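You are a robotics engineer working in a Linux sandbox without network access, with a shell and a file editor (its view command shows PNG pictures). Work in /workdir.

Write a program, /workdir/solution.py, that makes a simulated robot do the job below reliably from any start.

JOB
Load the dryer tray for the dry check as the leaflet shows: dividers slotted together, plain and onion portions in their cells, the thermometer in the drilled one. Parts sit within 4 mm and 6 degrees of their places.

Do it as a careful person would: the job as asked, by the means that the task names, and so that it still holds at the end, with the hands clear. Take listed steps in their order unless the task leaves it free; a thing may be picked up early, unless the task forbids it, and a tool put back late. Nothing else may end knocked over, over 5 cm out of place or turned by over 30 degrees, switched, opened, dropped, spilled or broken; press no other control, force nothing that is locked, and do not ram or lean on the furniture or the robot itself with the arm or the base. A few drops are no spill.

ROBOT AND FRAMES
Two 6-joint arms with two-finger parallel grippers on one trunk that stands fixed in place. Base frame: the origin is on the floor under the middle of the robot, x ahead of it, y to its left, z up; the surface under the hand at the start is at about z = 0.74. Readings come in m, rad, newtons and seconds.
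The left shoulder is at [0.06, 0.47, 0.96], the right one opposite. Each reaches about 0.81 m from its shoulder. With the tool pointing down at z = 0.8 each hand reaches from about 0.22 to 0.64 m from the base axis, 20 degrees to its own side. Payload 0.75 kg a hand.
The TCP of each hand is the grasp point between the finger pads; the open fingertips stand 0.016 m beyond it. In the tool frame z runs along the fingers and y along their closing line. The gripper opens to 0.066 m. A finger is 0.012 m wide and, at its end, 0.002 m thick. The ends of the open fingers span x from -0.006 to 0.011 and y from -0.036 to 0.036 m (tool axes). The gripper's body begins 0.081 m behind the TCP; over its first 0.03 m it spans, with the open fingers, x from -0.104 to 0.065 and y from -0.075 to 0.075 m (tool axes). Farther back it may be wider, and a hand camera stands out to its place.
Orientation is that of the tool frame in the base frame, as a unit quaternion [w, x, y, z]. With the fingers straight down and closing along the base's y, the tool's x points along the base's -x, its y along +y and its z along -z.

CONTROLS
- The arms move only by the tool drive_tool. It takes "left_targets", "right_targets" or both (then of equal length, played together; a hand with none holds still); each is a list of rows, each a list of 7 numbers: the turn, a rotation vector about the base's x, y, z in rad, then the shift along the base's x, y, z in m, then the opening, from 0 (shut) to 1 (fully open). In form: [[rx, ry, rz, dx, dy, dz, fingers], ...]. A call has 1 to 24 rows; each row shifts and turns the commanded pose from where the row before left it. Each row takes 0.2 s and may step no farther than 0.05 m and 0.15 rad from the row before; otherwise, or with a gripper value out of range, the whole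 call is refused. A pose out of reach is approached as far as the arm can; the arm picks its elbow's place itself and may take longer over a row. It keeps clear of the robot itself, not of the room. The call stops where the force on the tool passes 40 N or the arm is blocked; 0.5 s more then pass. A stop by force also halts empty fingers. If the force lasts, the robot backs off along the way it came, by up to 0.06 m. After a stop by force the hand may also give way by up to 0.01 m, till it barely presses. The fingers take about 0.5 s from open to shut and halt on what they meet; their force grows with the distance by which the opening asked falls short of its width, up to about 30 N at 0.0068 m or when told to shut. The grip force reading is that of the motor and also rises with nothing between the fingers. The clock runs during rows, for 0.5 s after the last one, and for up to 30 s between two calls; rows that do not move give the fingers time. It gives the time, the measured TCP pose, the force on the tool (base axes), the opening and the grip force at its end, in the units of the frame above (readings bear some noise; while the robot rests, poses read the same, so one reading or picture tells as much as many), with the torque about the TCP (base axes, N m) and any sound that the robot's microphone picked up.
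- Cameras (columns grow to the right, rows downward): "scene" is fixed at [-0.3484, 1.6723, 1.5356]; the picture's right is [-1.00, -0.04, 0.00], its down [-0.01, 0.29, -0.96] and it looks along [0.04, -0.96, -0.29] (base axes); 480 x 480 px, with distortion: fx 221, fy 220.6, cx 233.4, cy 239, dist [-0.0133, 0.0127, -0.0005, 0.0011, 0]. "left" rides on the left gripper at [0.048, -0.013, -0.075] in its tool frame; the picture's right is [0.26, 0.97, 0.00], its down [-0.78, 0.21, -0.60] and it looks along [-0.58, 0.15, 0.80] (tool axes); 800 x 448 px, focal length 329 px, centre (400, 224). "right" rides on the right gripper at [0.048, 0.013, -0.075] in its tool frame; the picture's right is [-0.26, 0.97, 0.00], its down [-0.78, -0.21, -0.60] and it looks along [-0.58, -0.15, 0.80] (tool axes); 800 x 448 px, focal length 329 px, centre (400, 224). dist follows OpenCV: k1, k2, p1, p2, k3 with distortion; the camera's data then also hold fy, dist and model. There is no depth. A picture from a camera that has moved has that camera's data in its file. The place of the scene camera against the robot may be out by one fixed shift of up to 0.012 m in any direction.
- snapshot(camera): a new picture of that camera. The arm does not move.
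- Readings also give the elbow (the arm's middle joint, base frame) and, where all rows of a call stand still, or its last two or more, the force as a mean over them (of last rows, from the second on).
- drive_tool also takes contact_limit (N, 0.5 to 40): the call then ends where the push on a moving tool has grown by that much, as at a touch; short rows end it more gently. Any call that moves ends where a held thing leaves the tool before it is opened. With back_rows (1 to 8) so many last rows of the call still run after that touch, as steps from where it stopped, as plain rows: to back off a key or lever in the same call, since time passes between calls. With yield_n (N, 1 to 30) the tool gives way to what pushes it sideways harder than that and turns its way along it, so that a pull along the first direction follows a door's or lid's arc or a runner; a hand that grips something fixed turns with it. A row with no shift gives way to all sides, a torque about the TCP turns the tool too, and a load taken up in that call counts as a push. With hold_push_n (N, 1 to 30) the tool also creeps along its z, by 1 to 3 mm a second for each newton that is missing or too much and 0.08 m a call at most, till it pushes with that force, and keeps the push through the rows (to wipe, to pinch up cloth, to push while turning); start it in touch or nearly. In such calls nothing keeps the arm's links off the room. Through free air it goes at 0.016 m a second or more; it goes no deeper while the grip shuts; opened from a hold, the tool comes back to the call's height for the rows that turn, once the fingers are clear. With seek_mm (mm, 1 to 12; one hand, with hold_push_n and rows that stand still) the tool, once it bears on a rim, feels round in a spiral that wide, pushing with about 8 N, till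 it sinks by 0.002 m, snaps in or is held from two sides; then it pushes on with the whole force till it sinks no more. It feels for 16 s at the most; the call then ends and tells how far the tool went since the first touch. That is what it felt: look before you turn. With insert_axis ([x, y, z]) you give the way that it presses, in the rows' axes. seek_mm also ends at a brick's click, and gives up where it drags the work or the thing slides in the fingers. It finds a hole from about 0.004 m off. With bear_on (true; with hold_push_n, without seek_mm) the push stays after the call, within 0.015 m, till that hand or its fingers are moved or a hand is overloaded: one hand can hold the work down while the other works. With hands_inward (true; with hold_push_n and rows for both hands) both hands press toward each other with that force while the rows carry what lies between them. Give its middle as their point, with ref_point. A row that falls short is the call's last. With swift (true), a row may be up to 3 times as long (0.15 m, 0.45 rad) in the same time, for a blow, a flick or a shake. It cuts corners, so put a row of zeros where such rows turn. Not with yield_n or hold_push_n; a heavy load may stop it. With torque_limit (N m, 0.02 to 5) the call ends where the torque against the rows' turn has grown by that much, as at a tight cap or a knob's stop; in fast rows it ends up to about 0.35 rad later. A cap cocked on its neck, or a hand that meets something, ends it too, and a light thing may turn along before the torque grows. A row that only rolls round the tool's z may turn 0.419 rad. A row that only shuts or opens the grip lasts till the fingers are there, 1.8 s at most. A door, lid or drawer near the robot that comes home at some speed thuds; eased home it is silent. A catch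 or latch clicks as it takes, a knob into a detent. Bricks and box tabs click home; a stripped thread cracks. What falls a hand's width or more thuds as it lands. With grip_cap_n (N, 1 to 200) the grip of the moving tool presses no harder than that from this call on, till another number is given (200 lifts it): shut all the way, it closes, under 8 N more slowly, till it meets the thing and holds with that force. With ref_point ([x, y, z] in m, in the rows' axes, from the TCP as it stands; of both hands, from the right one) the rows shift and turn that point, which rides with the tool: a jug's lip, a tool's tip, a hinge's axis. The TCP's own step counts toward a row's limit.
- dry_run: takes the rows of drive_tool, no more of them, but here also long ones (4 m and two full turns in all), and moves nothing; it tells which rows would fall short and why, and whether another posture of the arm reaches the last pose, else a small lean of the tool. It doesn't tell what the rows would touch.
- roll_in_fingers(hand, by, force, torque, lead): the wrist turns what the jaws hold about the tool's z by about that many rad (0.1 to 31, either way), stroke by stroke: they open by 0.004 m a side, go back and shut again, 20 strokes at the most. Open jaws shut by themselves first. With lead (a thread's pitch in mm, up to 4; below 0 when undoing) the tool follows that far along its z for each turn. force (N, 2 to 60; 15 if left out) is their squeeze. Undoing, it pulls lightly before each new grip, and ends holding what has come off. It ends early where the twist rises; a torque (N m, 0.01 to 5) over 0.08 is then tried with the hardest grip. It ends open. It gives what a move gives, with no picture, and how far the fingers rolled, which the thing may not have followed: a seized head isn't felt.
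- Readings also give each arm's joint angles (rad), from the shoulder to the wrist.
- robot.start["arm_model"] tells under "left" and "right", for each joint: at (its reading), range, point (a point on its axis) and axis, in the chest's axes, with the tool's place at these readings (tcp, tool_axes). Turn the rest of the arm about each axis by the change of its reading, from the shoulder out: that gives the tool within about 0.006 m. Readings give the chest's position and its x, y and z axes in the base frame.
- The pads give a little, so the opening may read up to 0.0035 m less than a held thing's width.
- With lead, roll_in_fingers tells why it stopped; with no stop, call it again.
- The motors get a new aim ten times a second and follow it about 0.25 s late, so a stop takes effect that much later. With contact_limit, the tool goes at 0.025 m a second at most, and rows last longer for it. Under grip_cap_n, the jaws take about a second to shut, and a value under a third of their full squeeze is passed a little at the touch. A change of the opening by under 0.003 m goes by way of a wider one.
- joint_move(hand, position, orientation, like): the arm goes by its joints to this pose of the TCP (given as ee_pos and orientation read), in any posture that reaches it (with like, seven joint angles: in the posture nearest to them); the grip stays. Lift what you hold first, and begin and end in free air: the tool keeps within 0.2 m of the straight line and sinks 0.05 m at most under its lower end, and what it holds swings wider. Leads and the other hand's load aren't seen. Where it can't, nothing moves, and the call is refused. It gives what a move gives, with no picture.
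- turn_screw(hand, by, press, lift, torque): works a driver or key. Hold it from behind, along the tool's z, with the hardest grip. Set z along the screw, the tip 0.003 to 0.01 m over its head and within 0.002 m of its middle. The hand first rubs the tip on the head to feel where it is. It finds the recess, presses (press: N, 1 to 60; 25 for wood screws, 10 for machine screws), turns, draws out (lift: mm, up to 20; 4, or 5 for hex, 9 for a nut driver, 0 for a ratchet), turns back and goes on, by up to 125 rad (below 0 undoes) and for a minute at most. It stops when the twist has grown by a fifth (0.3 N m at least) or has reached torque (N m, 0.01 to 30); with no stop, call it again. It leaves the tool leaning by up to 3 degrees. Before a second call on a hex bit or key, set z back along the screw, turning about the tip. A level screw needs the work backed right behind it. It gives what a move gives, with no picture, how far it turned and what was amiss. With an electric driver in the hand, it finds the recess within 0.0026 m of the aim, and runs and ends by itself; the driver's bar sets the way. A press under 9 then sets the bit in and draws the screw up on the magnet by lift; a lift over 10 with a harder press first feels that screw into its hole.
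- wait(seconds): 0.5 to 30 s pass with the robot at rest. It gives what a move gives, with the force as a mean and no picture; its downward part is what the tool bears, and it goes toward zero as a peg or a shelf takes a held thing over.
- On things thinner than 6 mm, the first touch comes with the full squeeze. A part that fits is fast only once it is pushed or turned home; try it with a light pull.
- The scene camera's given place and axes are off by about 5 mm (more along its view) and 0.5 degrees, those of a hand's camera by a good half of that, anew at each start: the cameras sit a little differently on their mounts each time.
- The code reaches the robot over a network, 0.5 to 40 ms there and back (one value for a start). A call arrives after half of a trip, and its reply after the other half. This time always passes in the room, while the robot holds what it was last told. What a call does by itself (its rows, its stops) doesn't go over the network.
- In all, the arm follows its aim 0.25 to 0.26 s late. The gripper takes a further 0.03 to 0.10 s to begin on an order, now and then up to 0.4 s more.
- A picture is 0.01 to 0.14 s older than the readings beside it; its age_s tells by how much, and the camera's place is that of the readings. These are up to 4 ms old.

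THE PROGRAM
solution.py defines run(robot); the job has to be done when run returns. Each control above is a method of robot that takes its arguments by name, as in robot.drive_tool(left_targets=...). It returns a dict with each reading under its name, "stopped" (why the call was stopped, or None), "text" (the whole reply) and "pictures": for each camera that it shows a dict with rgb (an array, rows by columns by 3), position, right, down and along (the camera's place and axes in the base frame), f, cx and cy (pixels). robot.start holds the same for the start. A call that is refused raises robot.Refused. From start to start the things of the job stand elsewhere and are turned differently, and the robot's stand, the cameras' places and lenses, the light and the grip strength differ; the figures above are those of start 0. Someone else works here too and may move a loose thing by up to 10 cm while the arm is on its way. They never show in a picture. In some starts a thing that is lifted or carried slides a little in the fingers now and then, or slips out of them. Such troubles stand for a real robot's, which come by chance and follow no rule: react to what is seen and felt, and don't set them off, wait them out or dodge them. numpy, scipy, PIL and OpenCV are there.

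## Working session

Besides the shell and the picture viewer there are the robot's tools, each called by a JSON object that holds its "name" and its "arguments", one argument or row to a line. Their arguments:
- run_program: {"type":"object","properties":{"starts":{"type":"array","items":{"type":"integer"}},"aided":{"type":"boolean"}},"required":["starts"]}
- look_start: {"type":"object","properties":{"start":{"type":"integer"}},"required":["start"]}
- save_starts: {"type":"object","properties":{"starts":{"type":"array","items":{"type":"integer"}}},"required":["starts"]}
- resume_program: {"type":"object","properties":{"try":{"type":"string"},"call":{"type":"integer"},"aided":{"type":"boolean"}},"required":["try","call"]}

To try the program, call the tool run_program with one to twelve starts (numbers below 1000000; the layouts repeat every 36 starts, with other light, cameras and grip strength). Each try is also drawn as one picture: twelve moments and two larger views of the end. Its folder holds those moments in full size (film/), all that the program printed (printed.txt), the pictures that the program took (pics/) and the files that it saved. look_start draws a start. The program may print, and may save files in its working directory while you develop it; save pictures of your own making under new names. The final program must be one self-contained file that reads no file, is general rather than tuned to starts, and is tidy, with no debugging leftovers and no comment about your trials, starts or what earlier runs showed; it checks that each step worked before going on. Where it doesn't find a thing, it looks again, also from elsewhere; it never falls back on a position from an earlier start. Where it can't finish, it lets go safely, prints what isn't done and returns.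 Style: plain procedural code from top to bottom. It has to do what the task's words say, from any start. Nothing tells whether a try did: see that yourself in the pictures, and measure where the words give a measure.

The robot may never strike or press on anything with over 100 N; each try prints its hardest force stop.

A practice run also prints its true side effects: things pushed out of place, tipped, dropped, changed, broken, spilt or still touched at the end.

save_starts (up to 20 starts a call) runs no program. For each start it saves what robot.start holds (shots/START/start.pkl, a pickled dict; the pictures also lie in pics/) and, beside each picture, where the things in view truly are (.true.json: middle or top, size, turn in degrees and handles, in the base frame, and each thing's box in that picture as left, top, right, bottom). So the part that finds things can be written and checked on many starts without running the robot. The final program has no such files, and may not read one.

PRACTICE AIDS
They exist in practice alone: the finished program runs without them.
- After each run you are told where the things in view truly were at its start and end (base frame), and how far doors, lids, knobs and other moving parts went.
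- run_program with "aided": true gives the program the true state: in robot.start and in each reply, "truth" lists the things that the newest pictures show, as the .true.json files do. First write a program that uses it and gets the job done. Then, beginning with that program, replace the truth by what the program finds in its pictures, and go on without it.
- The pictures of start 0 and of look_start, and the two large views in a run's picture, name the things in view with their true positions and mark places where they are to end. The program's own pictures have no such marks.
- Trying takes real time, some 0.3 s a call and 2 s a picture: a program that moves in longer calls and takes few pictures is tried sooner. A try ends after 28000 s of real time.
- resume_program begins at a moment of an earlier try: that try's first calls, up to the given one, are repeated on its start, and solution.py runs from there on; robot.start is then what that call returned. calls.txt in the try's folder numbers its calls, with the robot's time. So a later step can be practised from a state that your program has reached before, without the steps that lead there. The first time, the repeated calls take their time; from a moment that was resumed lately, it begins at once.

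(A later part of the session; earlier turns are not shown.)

```bash
cd /workdir && wc -l src/*.py && cat build.sh && cat ed.py && cat src/a_base.py src/b_arm.py
```

```text
    73 src/a_base.py
   237 src/b_arm.py
   106 src/c_things.py
   262 src/d_see.py
   126 src/e_find.py
   178 src/ef_thermo.py
   250 src/f_plan.py
   196 src/g_look.py
   263 src/h_handle.py
   209 src/k_job.py
    81 src/m_run.py
    25 src/t_div.py
    30 src/t_drag.py
     7 src/t_job.py
     7 src/t_leaf.py
    25 src/t_m2.py
    18 src/t_m3.py
    23 src/t_motion.py
    24 src/t_push.py
    12 src/t_survey.py
    17 src/t_th.py
    19 src/t_trim.py
    82 src/z_dev.py
  2270 total
#!/bin/sh
# build.sh test_file : library parts + dev harness + test
cd /workdir/src && cat $(ls [a-s]_*.py ef_*.py | sort) z_dev.py "$@" > ../solution.py && python -c "import ast;ast.parse(open('/workdir/solution.py').read())"
def sub(path,a,b,cnt=1):
    path='/workdir/src/'+path if not path.startswith('/') else path
    s=open(path).read()
    assert a in s,(path,a)
    open(path,'w').write(s.replace(a,b) if cnt==0 else s.replace(a,b,cnt))
def fn(path,name,new):
    "replace a whole top-level def"
    import re
    path='/workdir/src/'+path
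    s=open(path).read()
    m=re.search(r'^def '+name+r'\(.*?(?=^\S|\Z)',s,re.S|re.M)
    m=re.search(r'^def '+name+r'\([^\n]*\n(?:(?:[ \t][^\n]*)?\n)*',s,re.M)
    assert m,(path,name)
    open(path,'w').write(s[:m.start()]+(new.strip('\n')+'\n\n\n' if new.strip() else '')+s[m.end():])
"""Load the dryer tray: dividers, portions and thermometer, in the leaflet's order."""
import itertools
from types import SimpleNamespace

import cv2
import numpy as np
from scipy.spatial.transform import Rotation

HANDS = ("left", "right")
UP = np.array([0.0, 0.0, 1.0])


class Trouble(Exception):
    """A step has failed."""


# ------------------------------------------------------------------ geometry

def turn(vector):
    return Rotation.from_rotvec(vector).as_matrix()


def turn_of(matrix):
    return Rotation.from_matrix(matrix).as_rotvec()


def frame(rotation, position):
    pose = np.eye(4)
    pose[:3, :3], pose[:3, 3] = rotation, position
    return pose


def shift(x=0.0, y=0.0, z=0.0):
    return frame(np.eye(3), (x, y, z))


def about(axis, angle):
    """A turn about the x (0), y (1) or z (2) axis, as a pose."""
    pose, i, j = np.eye(4), (axis + 1) % 3, (axis + 2) % 3
    pose[i, i] = pose[j, j] = np.cos(angle)
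    pose[j, i], pose[i, j] = np.sin(angle), -np.sin(angle)
    return pose


def flat(x, y, z, yaw):
    return shift(x, y, z) @ about(2, yaw)


def yaw_of(pose):
    return np.arctan2(pose[1, 0], pose[0, 0])


def inverse(pose):
    return frame(pose[:3, :3].T, -pose[:3, :3].T @ pose[:3, 3])


def place_of(pose, points):
    return np.asarray(points) @ pose[:3, :3].T + pose[:3, 3]


def nudged(pose, step):
    """The pose after a shift and a turn about its own origin, both in outer axes."""
    return frame(turn(step[3:]) @ pose[:3, :3], pose[:3, 3] + step[:3])


def step_between(a, b):
    return np.r_[b[:3, 3] - a[:3, 3], turn_of(b[:3, :3] @ a[:3, :3].T)]


def unit(vector):
    return vector / np.linalg.norm(vector, axis=-1, keepdims=True)


# ------------------------------------------------------------------ the arms

SHOULDER = (0.06, 0.47, 0.96)
ELBOW_OFFSET, UPPER_ARM, FOREARM, HAND_LENGTH = 0.0595, 0.3, 0.3, 0.2
JOINT_LOW = np.array([-2.0, -1.0, 0.5, -2.2, 0.25, -2.95])
JOINT_HIGH = np.array([2.0, 1.21, 2.6, 2.2, 2.1, 2.95])
STIFFNESS = np.array([43.0, 133.0, 227.0, 25.0, 85.0, 14.0])
STRETCHED_ELBOW, FULL_OPENING = 0.92, 0.066


def new_arm(name, start):
    """An arm's state. Offsets, base and mount are refined from its camera's pictures."""
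    side = 1 if name == "left" else -1
    arm = SimpleNamespace(name=name, side=side, offsets=np.zeros(6), fingers=1.0,
                          base=shift(SHOULDER[0], side * SHOULDER[1], SHOULDER[2]),
                          play=np.zeros(6))
    arm.given_base = arm.base.copy()
    read_arm(arm, start)
    picture = start["pictures"][name]
    axes = np.array([picture["right"], picture["down"], picture["along"]]).T
    arm.mount = inverse(tool_pose(arm)) @ frame(turn(turn_of(axes)), picture["position"])
    arm.given_mount = arm.mount.copy()
    arm.focal, arm.centre = picture["f"], np.array([picture["cx"], picture["cy"]]) - 0.5
    return arm


def chain(side, base, q):
    """The tool's pose, and each joint's axis and a point on it."""
    pose, axes, points = base, [], []
    links = (None, None, shift(ELBOW_OFFSET, 0, UPPER_ARM), shift(0, 0, FOREARM), None, None)
    for angle, axis, link in zip(q, (2, 1, 1, 2, 1, 2), links):
        sign = -side if axis == 2 else 1
        pose = (pose if link is None else pose @ link) @ about(axis, sign * angle)
        axes.append(sign * pose[:3, axis])
        points.append(pose[:3, 3])
    return pose @ shift(0, 0, HAND_LENGTH), np.array(axes), np.array(points)


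def tool_pose(arm, q=None):
    """Where the tool truly is at these joint readings."""
    return chain(arm.side, arm.base, (arm.q if q is None else q) + arm.offsets)[0]


def joints_for(arm, poses):
    """The joint readings that put the tool at a pose (or at each of many), or as near as the arm stretches."""
    local = np.moveaxis(inverse(arm.base) @ poses, (-2, -1), (0, 1))
    x, y, z = local[:3, 3] - HAND_LENGTH * local[:3, 2]
    chord, out = np.hypot(ELBOW_OFFSET, UPPER_ARM), np.hypot(x, y)
    crank, heading = np.arctan2(ELBOW_OFFSET, UPPER_ARM), np.arctan2(y, x)
    bend = np.arccos(np.clip((out**2 + z**2 - chord**2 - FOREARM**2) / (2 * chord * FOREARM), -1, 1))
    shoulder = np.arctan2(out, z) - crank - np.arctan2(FOREARM * np.sin(bend), chord + FOREARM * np.cos(bend))
    pitch = shoulder + bend + crank
    ahead = np.cos(heading) * local[0] + np.sin(heading) * local[1]
    across = np.cos(heading) * local[1] - np.sin(heading) * local[0]
    under, along = np.cos(pitch) * ahead - np.sin(pitch) * local[2], np.sin(pitch) * ahead + np.cos(pitch) * local[2]
    return np.stack([-arm.side * heading, shoulder, bend + crank, -arm.side * np.arctan2(across[2], under[2]),
                     np.arccos(np.clip(along[2], -1, 1)), -arm.side * np.arctan2(along[1], -along[0])],
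                    axis=-1) - arm.offsets


def joint_margin(arm, poses):
    """How far the joints stay from their limits at a pose (or at each of many); below zero it is out of reach."""
    q = joints_for(arm, poses)
    return np.minimum(q - JOINT_LOW, JOINT_HIGH - q).min(axis=-1)


def read_arm(arm, reply):
    q = np.delete(reply[arm.name + "_joint angles"], 2)
    pose, axes, points = chain(arm.side, arm.given_base, q)
    levers = np.cross(axes, pose[:3, 3] - points).T
    miss = reply[arm.name + "_ee_pos"] - pose[:3, 3]
    arm.q = q + levers.T @ np.linalg.solve(levers @ levers.T + 0.05 * np.eye(3), miss)
    arm.width = reply[arm.name + "_grip_width"]
    arm.force = np.array(reply[arm.name + "_force"])
    arm.torques = np.r_[np.cross(axes[:3], points[4] - points[:3]) @ arm.force,
                        axes[3:] @ reply[arm.name + "_ft_torque"]]


def half_play(q):
    """Half of the stretch over which friction holds each joint while its command moves."""
    stretch = UPPER_ARM * np.sin(q[1] + 0.2) + FOREARM * np.sin(q[1] + q[2])
    return np.array([0.0028, 0.0085 + 0.023 * stretch, 0.0075, 0.002, 0.0033, 0.0038])


def sag(q):
    """How far the joints rest from their commands, friction apart."""
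    return np.array([0, 0.018 + half_play(q)[1], -0.017, 0, 0.002, 0])


def commands_along(arm, path, relax):
    """Joint commands that make the joints follow the path: each reversal first takes up the play.
    With `relax`, a joint that pauses stops pulling against its friction."""
    play, last = np.clip(arm.play, -1, 1), arm.q
    commands = [last + arm.play * half_play(last) - sag(last)]
    for q in path:
        moving = np.abs(q - last) > 0.0009
        play = np.where(moving, np.sign(q - last), play * (not relax))
        if len(commands) == 1 and len(path) > 1 and np.abs(play - arm.play).max() > 0.5:
            commands.append(last + play * half_play(last) - sag(last))
        last = np.where(moving, q, last)
        commands.append(last + play * half_play(last) - sag(last))
    return commands, play


def by_turns(w, paths):
    """What is left of the paths, in stairs on which a stretched arm moves its shoulder and its elbow by turns."""
    now = np.array([w.arms[hand].q for hand in paths])
    points = np.stack(list(paths.values()), axis=1)
    points, stairs = [now, *points[np.abs(points - now).sum(axis=(1, 2)).argmin():]], []
        if min(a[:, 2].min(), b[:, 2].min()) > STRETCHED_ELBOW:
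            stairs.append(b)
            continue
        steps = np.linspace(a, b, 2 + int(np.abs(b - a)[:, 2].max() / 0.025))
        for low, high in zip(steps, steps[1:]):
            corner = high.copy()
            corner[:, 1:3] = np.minimum(low, high)[:, 1:3]
            stairs += [corner, corner, high, high]
    return dict(zip(paths, np.stack(stairs, axis=1)))


def rows_for(arm, commands, fingers):
    poses = [chain(arm.side, arm.given_base, q)[0] for q in commands]
    steps = [step_between(a, b) for a, b in zip(poses, poses[1:])]
    return [[*map(float, step[3:]), *map(float, step[:3]), float(fingers)] for step in steps]


def split_long(rows):
    """Cut rows that step too far into equal parts, for all hands alike."""
    count = max(map(len, rows.values()))
    rows = {hand: [[0.0] * 6 + r[0][6:]] * (count - len(r)) + r for hand, r in rows.items()}
    result = {hand: [] for hand in rows}
    for i in range(count):
        parts = 1 + int(max(max(np.linalg.norm(r[i][:3]) / 0.149, np.linalg.norm(r[i][3:6]) / 0.049)
                            for r in rows.values()))
        for hand, r in rows.items():
            result[hand] += [[value / parts for value in r[i][:6]] + r[i][6:]] * parts
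    return result


def drive(w, rows, **options):
    """Play rows of any number and read the arms. A call that is stopped is a trouble."""
    for first in range(0, max(map(len, rows.values())), 24):
        reply = w.robot.drive_tool(**{hand + "_targets": r[first:first + 24] for hand, r in rows.items()}, **options)
        for arm in w.arms.values():
            read_arm(arm, reply)
        if reply["stopped"]:
            for arm in (w.arms[hand] for hand in rows):
                arm.play = np.clip(([0, 0.8, 0.2, 0, 0, 0] - arm.torques) / STIFFNESS / half_play(arm.q), -1, 1)
            raise Trouble("a move was stopped: " + reply["stopped"])


def follow(w, paths, rest=1, touching=False, relax=False):
    """Drive the hands along joint paths of equal length; what a touching hand falls short by stays as a push.

    In a stretched arm the friction of shoulder and elbow together can read as a force that stops the call.
    """
    plans = {hand: commands_along(w.arms[hand], path, relax) for hand, path in paths.items()}
    try:
        drive(w, split_long({hand: rows_for(w.arms[hand], commands + commands[-1:] * rest, w.arms[hand].fingers)
                             for hand, (commands, _) in plans.items()}))
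    except Trouble as stop:
        if relax or "force" not in str(stop) or all(w.arms[hand].q[2] > STRETCHED_ELBOW for hand in paths):
            raise
        note(w, "by turns", str(stop)[:60], [w.arms[hand].q[1:3].round(2).tolist() for hand in paths])
        return follow(w, by_turns(w, paths), rest, touching, relax=True)
    for hand, (_, play) in plans.items():
        arm = w.arms[hand]
        short = paths[hand][-1] - arm.q
        blocked = touching & (np.abs(short) > 0.004)
        arm.play = play + blocked * short / half_play(arm.q)


def without_reversal(arm, q):
    """Joints near q that spare the shoulder a small reversal, whose play would spoil a fine move."""
    back = arm.q[1] - q[1]
    if not 0 < back * np.clip(arm.play[1], -1, 1) < 0.012:
        return q
    pose, axes, points = chain(arm.side, arm.base, q + arm.offsets)
    effect = (np.c_[np.cross(axes, pose[:3, 3] - points), axes] * [1, 1, 0.3, 0.1, 0.1, 0.1]).T
    others = np.linalg.lstsq(np.delete(effect, 1, axis=1), -back * effect[:, 1], rcond=None)[0]
    return q + np.insert(others, 1, back)


def line(w, goals, pace=0.03, rest=1, touching=False):
    """Move the tools in straight lines to their goals, by `pace` metres a row."""
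    starts = {hand: tool_pose(w.arms[hand]) for hand in goals}
    steps = {hand: step_between(starts[hand], goal) for hand, goal in goals.items()}
    count = 1 + int(max(max(np.linalg.norm(s[:3]), np.linalg.norm(s[3:]) / 4) for s in steps.values()) / pace)
    paths = {}
    for hand in goals:
        arm = w.arms[hand]
        path = joints_for(arm, np.array([nudged(starts[hand], steps[hand] * (i + 1) / count) for i in range(count)]))
        path = np.clip(np.unwrap([arm.q, *path], axis=0)[1:], JOINT_LOW - 0.1, JOINT_HIGH + [0.1, 0.01, 0.1, 0.1, 0.1, 0.1])
        paths[hand] = [without_reversal(arm, q) for q in path] if pace < 0.015 else path
    follow(w, paths, rest, touching)


def miss_of(w, goals):
    return max((goal[:3, 3] - tool_pose(w.arms[hand])[:3, 3] for hand, goal in goals.items()), key=np.linalg.norm)


def raised(goals, height):
    return {hand: shift(z=height) @ goal for hand, goal in goals.items()}


def settle(w, goals, tolerance=0.0009, touching=False, axes=2):
    """Move to the goals slowly, and again while the tools stand beside them."""
    for _ in range(5):
        line(w, goals, 0.008, touching=touching)
        if np.abs(miss_of(w, goals)[:axes]).max() < tolerance:
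            break


def travel(w, goals, arch=0.04, pace=0.04):
    """Move the tools in arches through free air; the wrists turn as their joints allow."""
    ends = {hand: joints_for(w.arms[hand], goal) for hand, goal in goals.items()}
    starts = {hand: tool_pose(w.arms[hand]) for hand in goals}
    count = 1 + int(max(max(np.linalg.norm(goals[hand][:3, 3] - starts[hand][:3, 3]),
                            np.abs(ends[hand] - w.arms[hand].q).max() / 3) for hand in goals) / pace)
    paths = {hand: [] for hand in goals}
    for (hand, goal), i in itertools.product(goals.items(), range(count)):
        arm, part = w.arms[hand], (i + 1) / count
        q = arm.q + part * (ends[hand] - arm.q)
        pose = tool_pose(arm, q)
        pose[:3, 3] = starts[hand][:3, 3] + part * (goal[:3, 3] - starts[hand][:3, 3])
        pose[2, 3] += min(arch, 0.02 * (i + 1), 0.02 * (count - 1 - i))
        paths[hand].append(joints_for(arm, pose) if joint_margin(arm, pose) > -0.02 else q)
    follow(w, paths, rest=2)


def set_fingers(w, hands, width):
    for hand in hands:
        w.arms[hand].fingers = min(width / FULL_OPENING, 1.0)
    drive(w, {hand: [[0.0] * 6 + [w.arms[hand].fingers]] for hand in hands})
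```

```bash
cd /workdir && cat src/c_things.py src/d_see.py
```

```text
# ------------------------------------------------------------------ the things

TABLE_TOP, BOARD_TOP, TRAY_FLOOR = 0.740, 0.748, 0.751
PITCH, NOTCH = 0.0984, 0.005
NOTCHES = PITCH * np.array([-1.5, -0.5, 0.5, 1.5])


def block(length, width, height, x=0.0, z=0.0, y=0.0):
    """A box as its lowest and highest corner."""
    half = np.array([length, width, height]) / 2
    return np.array([[x, y, z] - half, [x, y, z] + half])


def divider_blocks(length, foot, notches, notched_side):
    """A strip with a foot at each end and notches of half its height."""
    inner = length / 2 - 0.003
    cuts = [-inner] + [x + side * NOTCH / 2 for x in notches for side in (-1, 1)] + [inner]
    return ([block(2 * inner, 0.003, 0.008, z=-0.004 * notched_side)]
            + [block(b - a, 0.003, 0.008, (a + b) / 2, 0.004 * notched_side) for a, b in zip(cuts[::2], cuts[1::2])]
            + [block(0.003, foot, 0.016, end * (inner + 0.0015)) for end in (-1, 1)])


def kind(size, blocks, colour, ground=None, rounding=0.0, rough=0.0002, spacing=0.008, solids=None):
    """A kind of thing: the rounded blocks that make its outline, its colour, the colour behind its edges,
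    their roughness, and the solids that it fills."""
    return SimpleNamespace(size=np.array(size), blocks=blocks, colour=colour, ground=ground, rounding=rounding,
                           rough=rough, spacing=spacing, solids=np.array(blocks if solids is None else solids))


TRAY_SOLIDS = ([block(0.5, 0.19, 0.003, z=-0.009)] + [block(0.52, 0.006, 0.02, y=y) for y in (-0.0985, 0.0985)]
               + [block(0.006, 0.2, 0.02, x=x) for x in (-0.2565, 0.2565)])
KINDS = {
    "board": kind((0.9, 0.375, 0.008), [block(0.9, 0.375, 0.008)], "green", "grey", rough=0.0005),
    "tray": kind((0.52, 0.204, 0.021), [block(0.5168, 0.2006, 0.0001, z=0.0089)], "grey", "green", 0.0012, 0.0005,
                 solids=TRAY_SOLIDS),
    "long": kind((0.498, 0.04, 0.016), divider_blocks(0.498, 0.04, NOTCHES, 1), "blue", spacing=0.0035),
    "cross": kind((0.183, 0.016, 0.016), divider_blocks(0.183, 0.016, [0.0], -1), "blue", spacing=0.0025),
    "portion": kind((0.09, 0.058, 0.022), [block(0.0803, 0.0484, 0.015, z=0.0005)], "brown", None, 0.0038,
                    0.0008, 0.003, [block(0.088, 0.056, 0.022)]),
    "thermometer": kind((0.03, 0.03, 0.073), [], "steel", solids=[block(0.027, 0.027, 0.009),
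                                                                  block(0.003, 0.003, 0.032, z=-0.0205)]),
    "stand": kind((0.044, 0.044, 0.026), [], "dark", solids=[block(0.04, 0.04, 0.006, z=-0.01), block(0.019, 0.019, 0.026)]),
    "fingers": kind((0, 0, 0), [], "dark", rough=0.00005),
}
FINGER_EDGES = np.array([[[0.00884, -0.00069, 0.016], [0.01634, 0.01418, -0.02]],
                         [[0.00233, -0.00215, 0.016], [-0.01402, 0.00236, -0.03]]])
FINGER_HULLS = [[(0.0068, 0, 0.017), (0.0068, 0.002, 0.017), (-0.005, 0, 0.017), (0.021, 0.021, -0.038),
                 (0.018, 0, -0.038), (-0.02, 0.001, -0.06), (-0.02, 0.026, -0.06)],
                [(x, y, z) for x, z in ((0.015, -0.035), (0.027, -0.047), (0.03, -0.06), (0, -0.07))
                 for y in (0.001, 0.023)]]
CORNERS = np.array(list(itertools.product((-0.5, 0.5), repeat=3)))


def new_thing(name, pose, hand=None):
    """A thing's pose is in the base frame or, while a hand holds it, in that hand's tool frame."""
    return SimpleNamespace(name=name, sort=name, kind=KINDS[name], pose=pose, hand=hand, in_tray=False,
                           shown=0, seen=0.0, ends_seen=0.0, sighting=0.0, handled=0, inspected=True, tolerance=0.003)


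def the(w, sort):
    return next((thing for thing in w.things if thing.sort == sort), None)


def surroundings(w):
    """The bin and the leaflet that stand behind the board, as boxes with their poses."""
    board = flat(*w.board.pose[:2, 3], TABLE_TOP, yaw_of(w.board.pose) % np.pi - np.pi / 2)
    return [(board, block(0.3, 0.37, 0.16, x=0.38, y=0.07)), (board, block(0.24, 0.43, 0.16, x=0.38, y=0.07)),
            (board, block(0.24, 0.36, 0.28, x=0.38, y=0.07)),
            (board @ shift(0.205, -0.38) @ about(1, np.pi / 6), block(0.2, 0.47, 0.4, x=0.1, z=0.12))]


def move_to(w, thing, pose):
    """Note a thing's new pose; the tray takes its contents along."""
    if thing.name == "tray":
        for other in w.things:
            if other.in_tray:
                other.pose = pose @ inverse(thing.pose) @ other.pose
    thing.pose = pose


def where(w, thing):
    return thing.pose if thing.hand is None else tool_pose(w.arms[thing.hand]) @ thing.pose


def over_tray(w, x, y):
    return (np.abs(place_of(inverse(w.tray.pose), (x, y, 0))[:2]) < w.tray.kind.size[:2] / 2).all()


def resting(w, name, x, y, yaw):
    """The pose of a thing that lies in the tray, on the board, on the table or aslant across the board's edge."""
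    size, board = KINDS[name].size, w.board.pose
    if over_tray(w, x, y):
        return flat(x, y, TRAY_FLOOR + size[2] / 2, yaw)
    beyond = np.abs(place_of(inverse(board), (x, y, 0))[:2]) - w.board.kind.size[:2] / 2
    axis = int(beyond.argmax())
    outward = board[:3, axis] * np.sign(board[:2, axis] @ ((x, y) - board[:2, 3]))
    extent = np.abs(outward @ about(2, yaw)[:3, :2]) @ size[:2] / 2
    if beyond[axis] <= 0:
        return flat(x, y, BOARD_TOP + size[2] / 2, yaw)
    if beyond[axis] >= extent:
        return flat(x, y, TABLE_TOP + size[2] / 2, yaw)
    slope = (BOARD_TOP - TABLE_TOP) / (beyond[axis] + extent)
    return nudged(flat(x, y, TABLE_TOP + slope * extent + size[2] / 2, yaw),
                  np.r_[0, 0, 0, np.cross(UP, outward) * min(slope, 0.25)])


# ------------------------------------------------------------------ pictures

def ramp(value, zero, one):
    return np.clip((value - zero) / (one - zero), 0, 1)


def white_balance(pictures):
    """Gains that give the green board its known colour."""
    pixels = np.vstack([rgb[::4, ::4].reshape(-1, 3) for rgb in pictures]) + 4.0
    tints = np.log(pixels[:, [0, 2]] / pixels[:, [1]])
    centre = np.array([-0.38, -0.16])
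    for radius in (0.2, 0.15, 0.1, 0.1):
        board = (np.linalg.norm(tints - centre, axis=1) < radius) & (pixels[:, 1] > 50)
        centre = np.median(tints[board], axis=0)
    red, blue = np.exp([-0.36, -0.12] - centre)
    return np.float32([red, 1, blue]) * np.float32(104 / np.median(pixels[board, 1]))


def colour_maps(rgb, gains):
    """How surely each pixel has each of the colours that matter here, from 0 to 255."""
    smooth = (cv2.GaussianBlur(np.float32(rgb), (0, 0), 0.7) + 4) * gains
    red, blue = np.log(smooth[..., 0] / smooth[..., 1]), np.log(smooth[..., 2] / smooth[..., 1])
    bright, plain = smooth.max(axis=2), ramp(np.hypot(red, blue), 0.22, 0.12)
    maps = {"blue": ramp(blue, 0.14, 0.32) * ramp(red, -0.05, -0.25),
            "green": ramp(red, -0.1, -0.24) * ramp(blue, 0.04, -0.04) * ramp(red, -0.85, -0.65) * ramp(bright, 18, 28),
            "brown": ramp(red, 0.0, 0.1) * ramp(red - blue, 0.22, 0.38),
            "grey": plain * ramp(bright, 55, 75),
            "dark": ramp(bright, 68, 52)}
    return {name: np.uint8(255 * value) for name, value in maps.items()}


def pixels_of(arm, camera, points):
    """Where points of the base frame lie in the picture, and their depths."""
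    local = place_of(inverse(camera), points)
    return arm.centre + arm.focal * local[:, :2] / np.maximum(local[:, 2:], 1e-3), local[:, 2]


def sample(image, pixels):
    grid = np.float32(pixels.reshape(len(pixels), -1, 2))
    values = cv2.remap(image, grid, None, cv2.INTER_LINEAR)
    return np.float32(values).reshape(pixels.shape[:-1] + image.shape[2:])


SURVEYING = np.array([0.0005] * 3 + [0.0018] * 3)
WORKING = np.array([0.0005, 0.0005, 0.0012, 0.004, 0.004, 0.002])
WATCHING = np.array([0.0025] * 3 + [0.007] * 3)


def look(w, hand, doubt=WORKING):
    """Take a picture with a hand's camera, and note how the arms stood and how doubtful its pose is."""
    rgb = np.ascontiguousarray(w.robot.snapshot(camera=hand)["pictures"][hand]["rgb"])
    return SimpleNamespace(arm=w.arms[hand], rgb=rgb, colours=None, doubt=doubt, slack=np.zeros(6),
                           stances=[(arm, arm.q, arm.width) for arm in w.arms.values()], width=w.arms[hand].width)


def colours_of(view):
    if view.colours is None:
        view.colours = colour_maps(view.rgb, view.arm.gains)
    return view.colours


def joints_in(view, arm):
    return next(q for other, q, _ in view.stances if other is arm)


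def tool_in(view, arm):
    return nudged(tool_pose(arm, joints_in(view, arm)), view.slack * (arm is view.arm))


def camera_in(view):
    return tool_in(view, view.arm) @ view.arm.mount


def pose_in(w, view, thing):
    return thing.pose if thing.hand is None else tool_in(view, w.arms[thing.hand]) @ thing.pose


def clear_of_fingers(view):
    """A mask of the pixels that the fingers of both hands leave free."""
    mask, camera = np.full(view.rgb.shape[:2], 255, np.uint8), camera_in(view)
    for (arm, _, width), hull, side in itertools.product(view.stances, FINGER_HULLS, (-1, 1)):
        points = place_of(tool_in(view, arm), (np.array(hull) + (0, width / 2, 0)) * (1, side, 1))
        pixels, depths = pixels_of(view.arm, camera, points)
        if arm is view.arm or depths.min() > 0.02:
            cv2.fillConvexPoly(mask, cv2.convexHull(np.int32(np.clip(pixels, -3000, 3000))), 0)
    return cv2.erode(mask, np.ones((9, 9), np.uint8), borderType=cv2.BORDER_CONSTANT, borderValue=0)


# ------------------------------------------------------------------ fitting outlines to pictures

def block_outline(corners, eye, spacing):
    """Points on a box's outline as seen from the eye, each with its outward and its lengthwise direction."""
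    rows, facing = [np.zeros((0, 9))], np.array([eye < corners[0], eye > corners[1]])
    for along, a, b in itertools.product(range(3), (0, 1), (0, 1)):
        i, j = (along + 1) % 3, (along + 2) % 3
        if facing[a, i] != facing[b, j]:
            count = max(1, int((corners[1, along] - corners[0, along]) / spacing))
            edge = np.zeros((count, 9))
            edge[:, along] = np.linspace(*corners[:, along], 2 * count + 1)[1::2]
            edge[:, [i, j, 3 + i, 3 + j, 6 + along]] = corners[a, i], corners[b, j], 2 * a - 1, 2 * b - 1, 1
            rows.append(edge)
    return np.vstack(rows)


def finger_outline(width):
    rows = []
    for side, (edge, front) in itertools.product((-1, 1), zip(FINGER_EDGES, (1, -1))):
        tip, root = (edge + (0, width / 2, 0)) * (1, side, 1)
        rows += [np.r_[tip + part * (root - tip), front, 0, 0, unit(root - tip)] for part in np.linspace(0.2, 1, 25)]
    return np.array(rows)


def hidden_by(thing, pose, eye, points, alike):
    """Which sight lines meet the thing before the points or, if it is coloured alike, anywhere."""
    start = place_of(inverse(pose), eye)
    rays = place_of(inverse(pose), points) - start
    cuts = (thing.kind.solids[:, :, None] - start) / np.where(np.abs(rays) < 1e-9, 1e-9, rays)
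    enter, leave = cuts.min(axis=1).max(axis=2), cuts.max(axis=1).min(axis=2)
    return ((enter < leave) & (leave > 0) & ((enter < 1) | alike)).any(axis=0)


def find_edges(view, inside, outside, pixels, normals, reach):
    """Search across the expected outline for the change of colour. Returns its offsets and how clear it is."""
    steps = np.arange(-reach - 4, reach + 5)
    across = pixels[:, None] + steps[:, None] * normals[:, None]
    within, without = sample(inside, across), sample(outside, across)
    at = np.arange(4, len(steps) - 4)
    clarity = np.minimum((within[:, at - 1] + within[:, at - 2]) / 2,
                         (without[:, at + 2] + without[:, at + 3] + without[:, at + 4]) / 3) / 255
    clarity *= 1 - 0.4 * (steps[at] / reach) ** 2
    offsets = np.float64(steps[at][clarity.argmax(axis=1)])
    for _ in range(2):
        profile = sample(view.rgb, pixels[:, None] + (offsets[:, None] + np.linspace(-2.5, 2.5, 11))[..., None]
                         * normals[:, None])
        ground = profile[:, -2:].mean(axis=1, keepdims=True)
        contrast = profile[:, :2].mean(axis=1, keepdims=True) - ground
        share = ((profile - ground) * contrast).sum(axis=2) / ((contrast**2).sum(axis=2) + 1e-6)
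        offsets += (np.clip(share, 0, 1).sum(axis=1) - 5.5) / 2
    return offsets, clarity.max(axis=1)


def measure(w, view, thing, free_pixels, doubt):
    """Compare a thing's expected outline with a picture, searching as far as `doubt` metres from it."""
    arm, camera, pose, shape = view.arm, camera_in(view), pose_in(w, view, thing), thing.kind
    eye = camera[:3, 3]
    if thing.name == "fingers":
        outline = finger_outline(view.width)
    else:
        outline = np.vstack([block_outline(b, place_of(inverse(pose), eye), shape.spacing) for b in shape.blocks])
    points, ends = place_of(pose, outline[:, :3]), np.abs(outline[:, 0]) > shape.size[0] / 2 - 0.006
    planes = unit(np.cross(points - eye, outline[:, 6:] @ pose[:3, :3].T))
    planes *= np.sign((planes * (outline[:, 3:6] @ pose[:3, :3].T)).sum(axis=1))[:, None]
    points += shape.rounding * planes
    pixels, depths = pixels_of(arm, camera, points)
    keep = (depths > 0.03) & (depths < 0.6) & (np.abs(pixels - arm.centre) < arm.centre - 5).all(axis=1)
    if thing.name != "fingers" and keep.any():
        keep[keep] = sample(free_pixels, pixels[keep]) > 250
        apart = np.unique(np.round(np.c_[pixels / 4, planes]), axis=0, return_index=True)[1]
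        keep &= np.isin(np.arange(len(keep)), apart)
        beside = points + planes * 3 * depths[:, None] / arm.focal
        for other in w.things:
            if keep.any() and other.name != "board" and not (other is thing and thing.name == "portion"):
                keep[keep] = ~hidden_by(other, pose_in(w, view, other), eye, beside[keep],
                                        other.kind.colour == shape.colour != "grey")
    if keep.sum() < 3:
        return None
    points, pixels, depths, planes = points[keep], pixels[keep], depths[keep], planes[keep]
    slant = planes @ camera[:3, :2]
    scale = depths * np.linalg.norm(slant, axis=1) / arm.focal
    colours = colours_of(view)
    outside = colours[shape.ground] if shape.ground else 255 - colours[shape.colour]
    reach = int(np.clip(doubt / np.median(scale), 3, 45))
    offsets, clarity = find_edges(view, colours[shape.colour], outside, pixels, unit(slant), reach)
    return SimpleNamespace(view=view, thing=thing, clear=clarity > 0.4, gaps=offsets * scale,
                           slopes=np.c_[planes, np.cross(points, planes)], ends=ends[keep],
                           noise=np.hypot(np.hypot(0.4 * scale, shape.rough), (reach - 3) * scale / 5),
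                           pixels=pixels, normals=unit(slant), scale=scale)  # dev


def twists(pose, axes=None):
    """Shifts and turns about a pose's origin, along the given axes, as twists about the base's origin."""
    axes = np.eye(3) if axes is None else axes
    return np.block([[axes, np.cross(pose[:3, 3], axes.T).T], [np.zeros((3, 3)), axes]])


def arm_twists(view, arm):
    """How the tool moves with the arm's joint offsets and with its base."""
    _, axes, points = chain(arm.side, arm.base, joints_in(view, arm) + arm.offsets)
    return np.hstack([np.c_[np.cross(points, axes), axes].T, twists(arm.base)])


ARM_DOUBT = np.r_[0.02, 0.02, 0.02, 0.05, 0.02, 0.03, [0.003] * 3, [0.012] * 3, [0.0025] * 3, [0.003] * 3]


def gap_slopes(w, found, columns, size):
    """How a measured outline moves against its camera with each unknown."""
    view, thing, result = found.view, found.thing, np.zeros((6, size))
    for hand, sign in ((view.arm.name, -1), (thing.hand, 1)):
        if hand == view.arm.name:
            result[:, columns[id(view)]] += sign * twists(tool_in(view, view.arm))
        if hand in columns:
            result[:, columns[hand][:12]] += sign * arm_twists(view, w.arms[hand])
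    if view.arm.name in columns:
        result[:, columns[view.arm.name][12:]] -= twists(camera_in(view), tool_in(view, view.arm)[:3, :3])
    if thing.in_tray and id(w.tray) in columns:
        result[:, columns[id(w.tray)]] += twists(w.tray.pose)
    if id(thing) in columns:
        axes = None if thing.hand is None else tool_in(view, w.arms[thing.hand])[:3, :3]
        result[:, columns[id(thing)]] += twists(pose_in(w, view, thing), axes)
    return result


def fit(w, views, loose, fixed=(), doubts=(0.008, 0.005, 0.003, 0.001, 0.001), calibrate=False, unseen=None):
    """Move the loose things, given as (thing, doubt of its pose), till their outlines match the pictures.

    Each picture's camera pose gives a little, held by the fixed things; with `calibrate`, so do the arms'
    offsets, bases and camera mounts. Each thing's `shown` becomes the number of its outline's points in view,
    `seen` the share of them that match, and `ends_seen` the share that is found at its ends.
    """
    things = [thing for thing, _ in loose if thing is not unseen] + [thing for thing in fixed if thing.name != "thermometer"]
    arms = list(w.arms.values()) if calibrate else []
    priors = ([(id(thing), doubt) for thing, doubt in loose] + [(arm.name, ARM_DOUBT) for arm in arms]
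              + [(id(view), view.doubt) for view in views])
    ends = np.cumsum([len(doubt) for _, doubt in priors])
    columns = {key: np.arange(end - len(doubt), end) for (key, doubt), end in zip(priors, ends)}
    stiffness = 1 / np.concatenate([doubt for _, doubt in priors]) ** 2
    strain = np.concatenate([np.zeros(6 * len(loose))]
                            + [np.r_[arm.offsets, step_between(arm.given_base, arm.base),
                                     step_between(arm.given_mount, arm.mount)] for arm in arms]
                            + [view.slack for view in views])
    for doubt in doubts:
        masks = [clear_of_fingers(view) for view in views]
        measured = [measure(w, view, thing, mask, doubt) for view, mask in zip(views, masks) for thing in things
                    if thing.name != "fingers" or thing.hand == view.arm.name]
        measured = [found for found in measured if found is not None]
        slopes = [gap_slopes(w, found, columns, ends[-1]) for found in measured]
        change = np.zeros(ends[-1])
        for _ in range(4):
            information, pull = np.diag(stiffness), -stiffness * strain
            for found, slope in zip(measured, slopes):
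                misses = (found.gaps - found.slopes @ (slope @ change)) / found.noise
                weights = found.clear / (1 + (misses / 2) ** 2) ** 2 / found.noise**2 / max(3, found.clear.sum() / 12)
                information += slope.T @ ((found.slopes.T * weights) @ found.slopes) @ slope
                pull += slope.T @ (found.slopes.T @ (weights * found.gaps))
            change = np.linalg.solve(information, pull)
        strain += change
        for thing, _ in loose:
            move_to(w, thing, nudged(thing.pose, change[columns[id(thing)]]))
        for arm in arms:
            offsets, base, mount = change[columns[arm.name]].reshape(3, 6)
            arm.offsets, arm.base, arm.mount = arm.offsets + offsets, nudged(arm.base, base), nudged(arm.mount, mount)
        for view in views:
            view.slack = view.slack + change[columns[id(view)]]
    for thing in things:
        own = [(found.clear, np.abs(found.gaps) < 2.5 * found.noise, found.ends)
               for found in measured if found.thing is thing]
        clear, near, ends = np.hstack([np.zeros((3, 0), bool), *own])
        thing.shown, thing.seen = len(clear), (clear & near).sum() / (5 + len(clear))
        thing.ends_seen = (2 + (clear & ends).sum()) / (3 + ends.sum())
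    w.measured = measured  # dev
```

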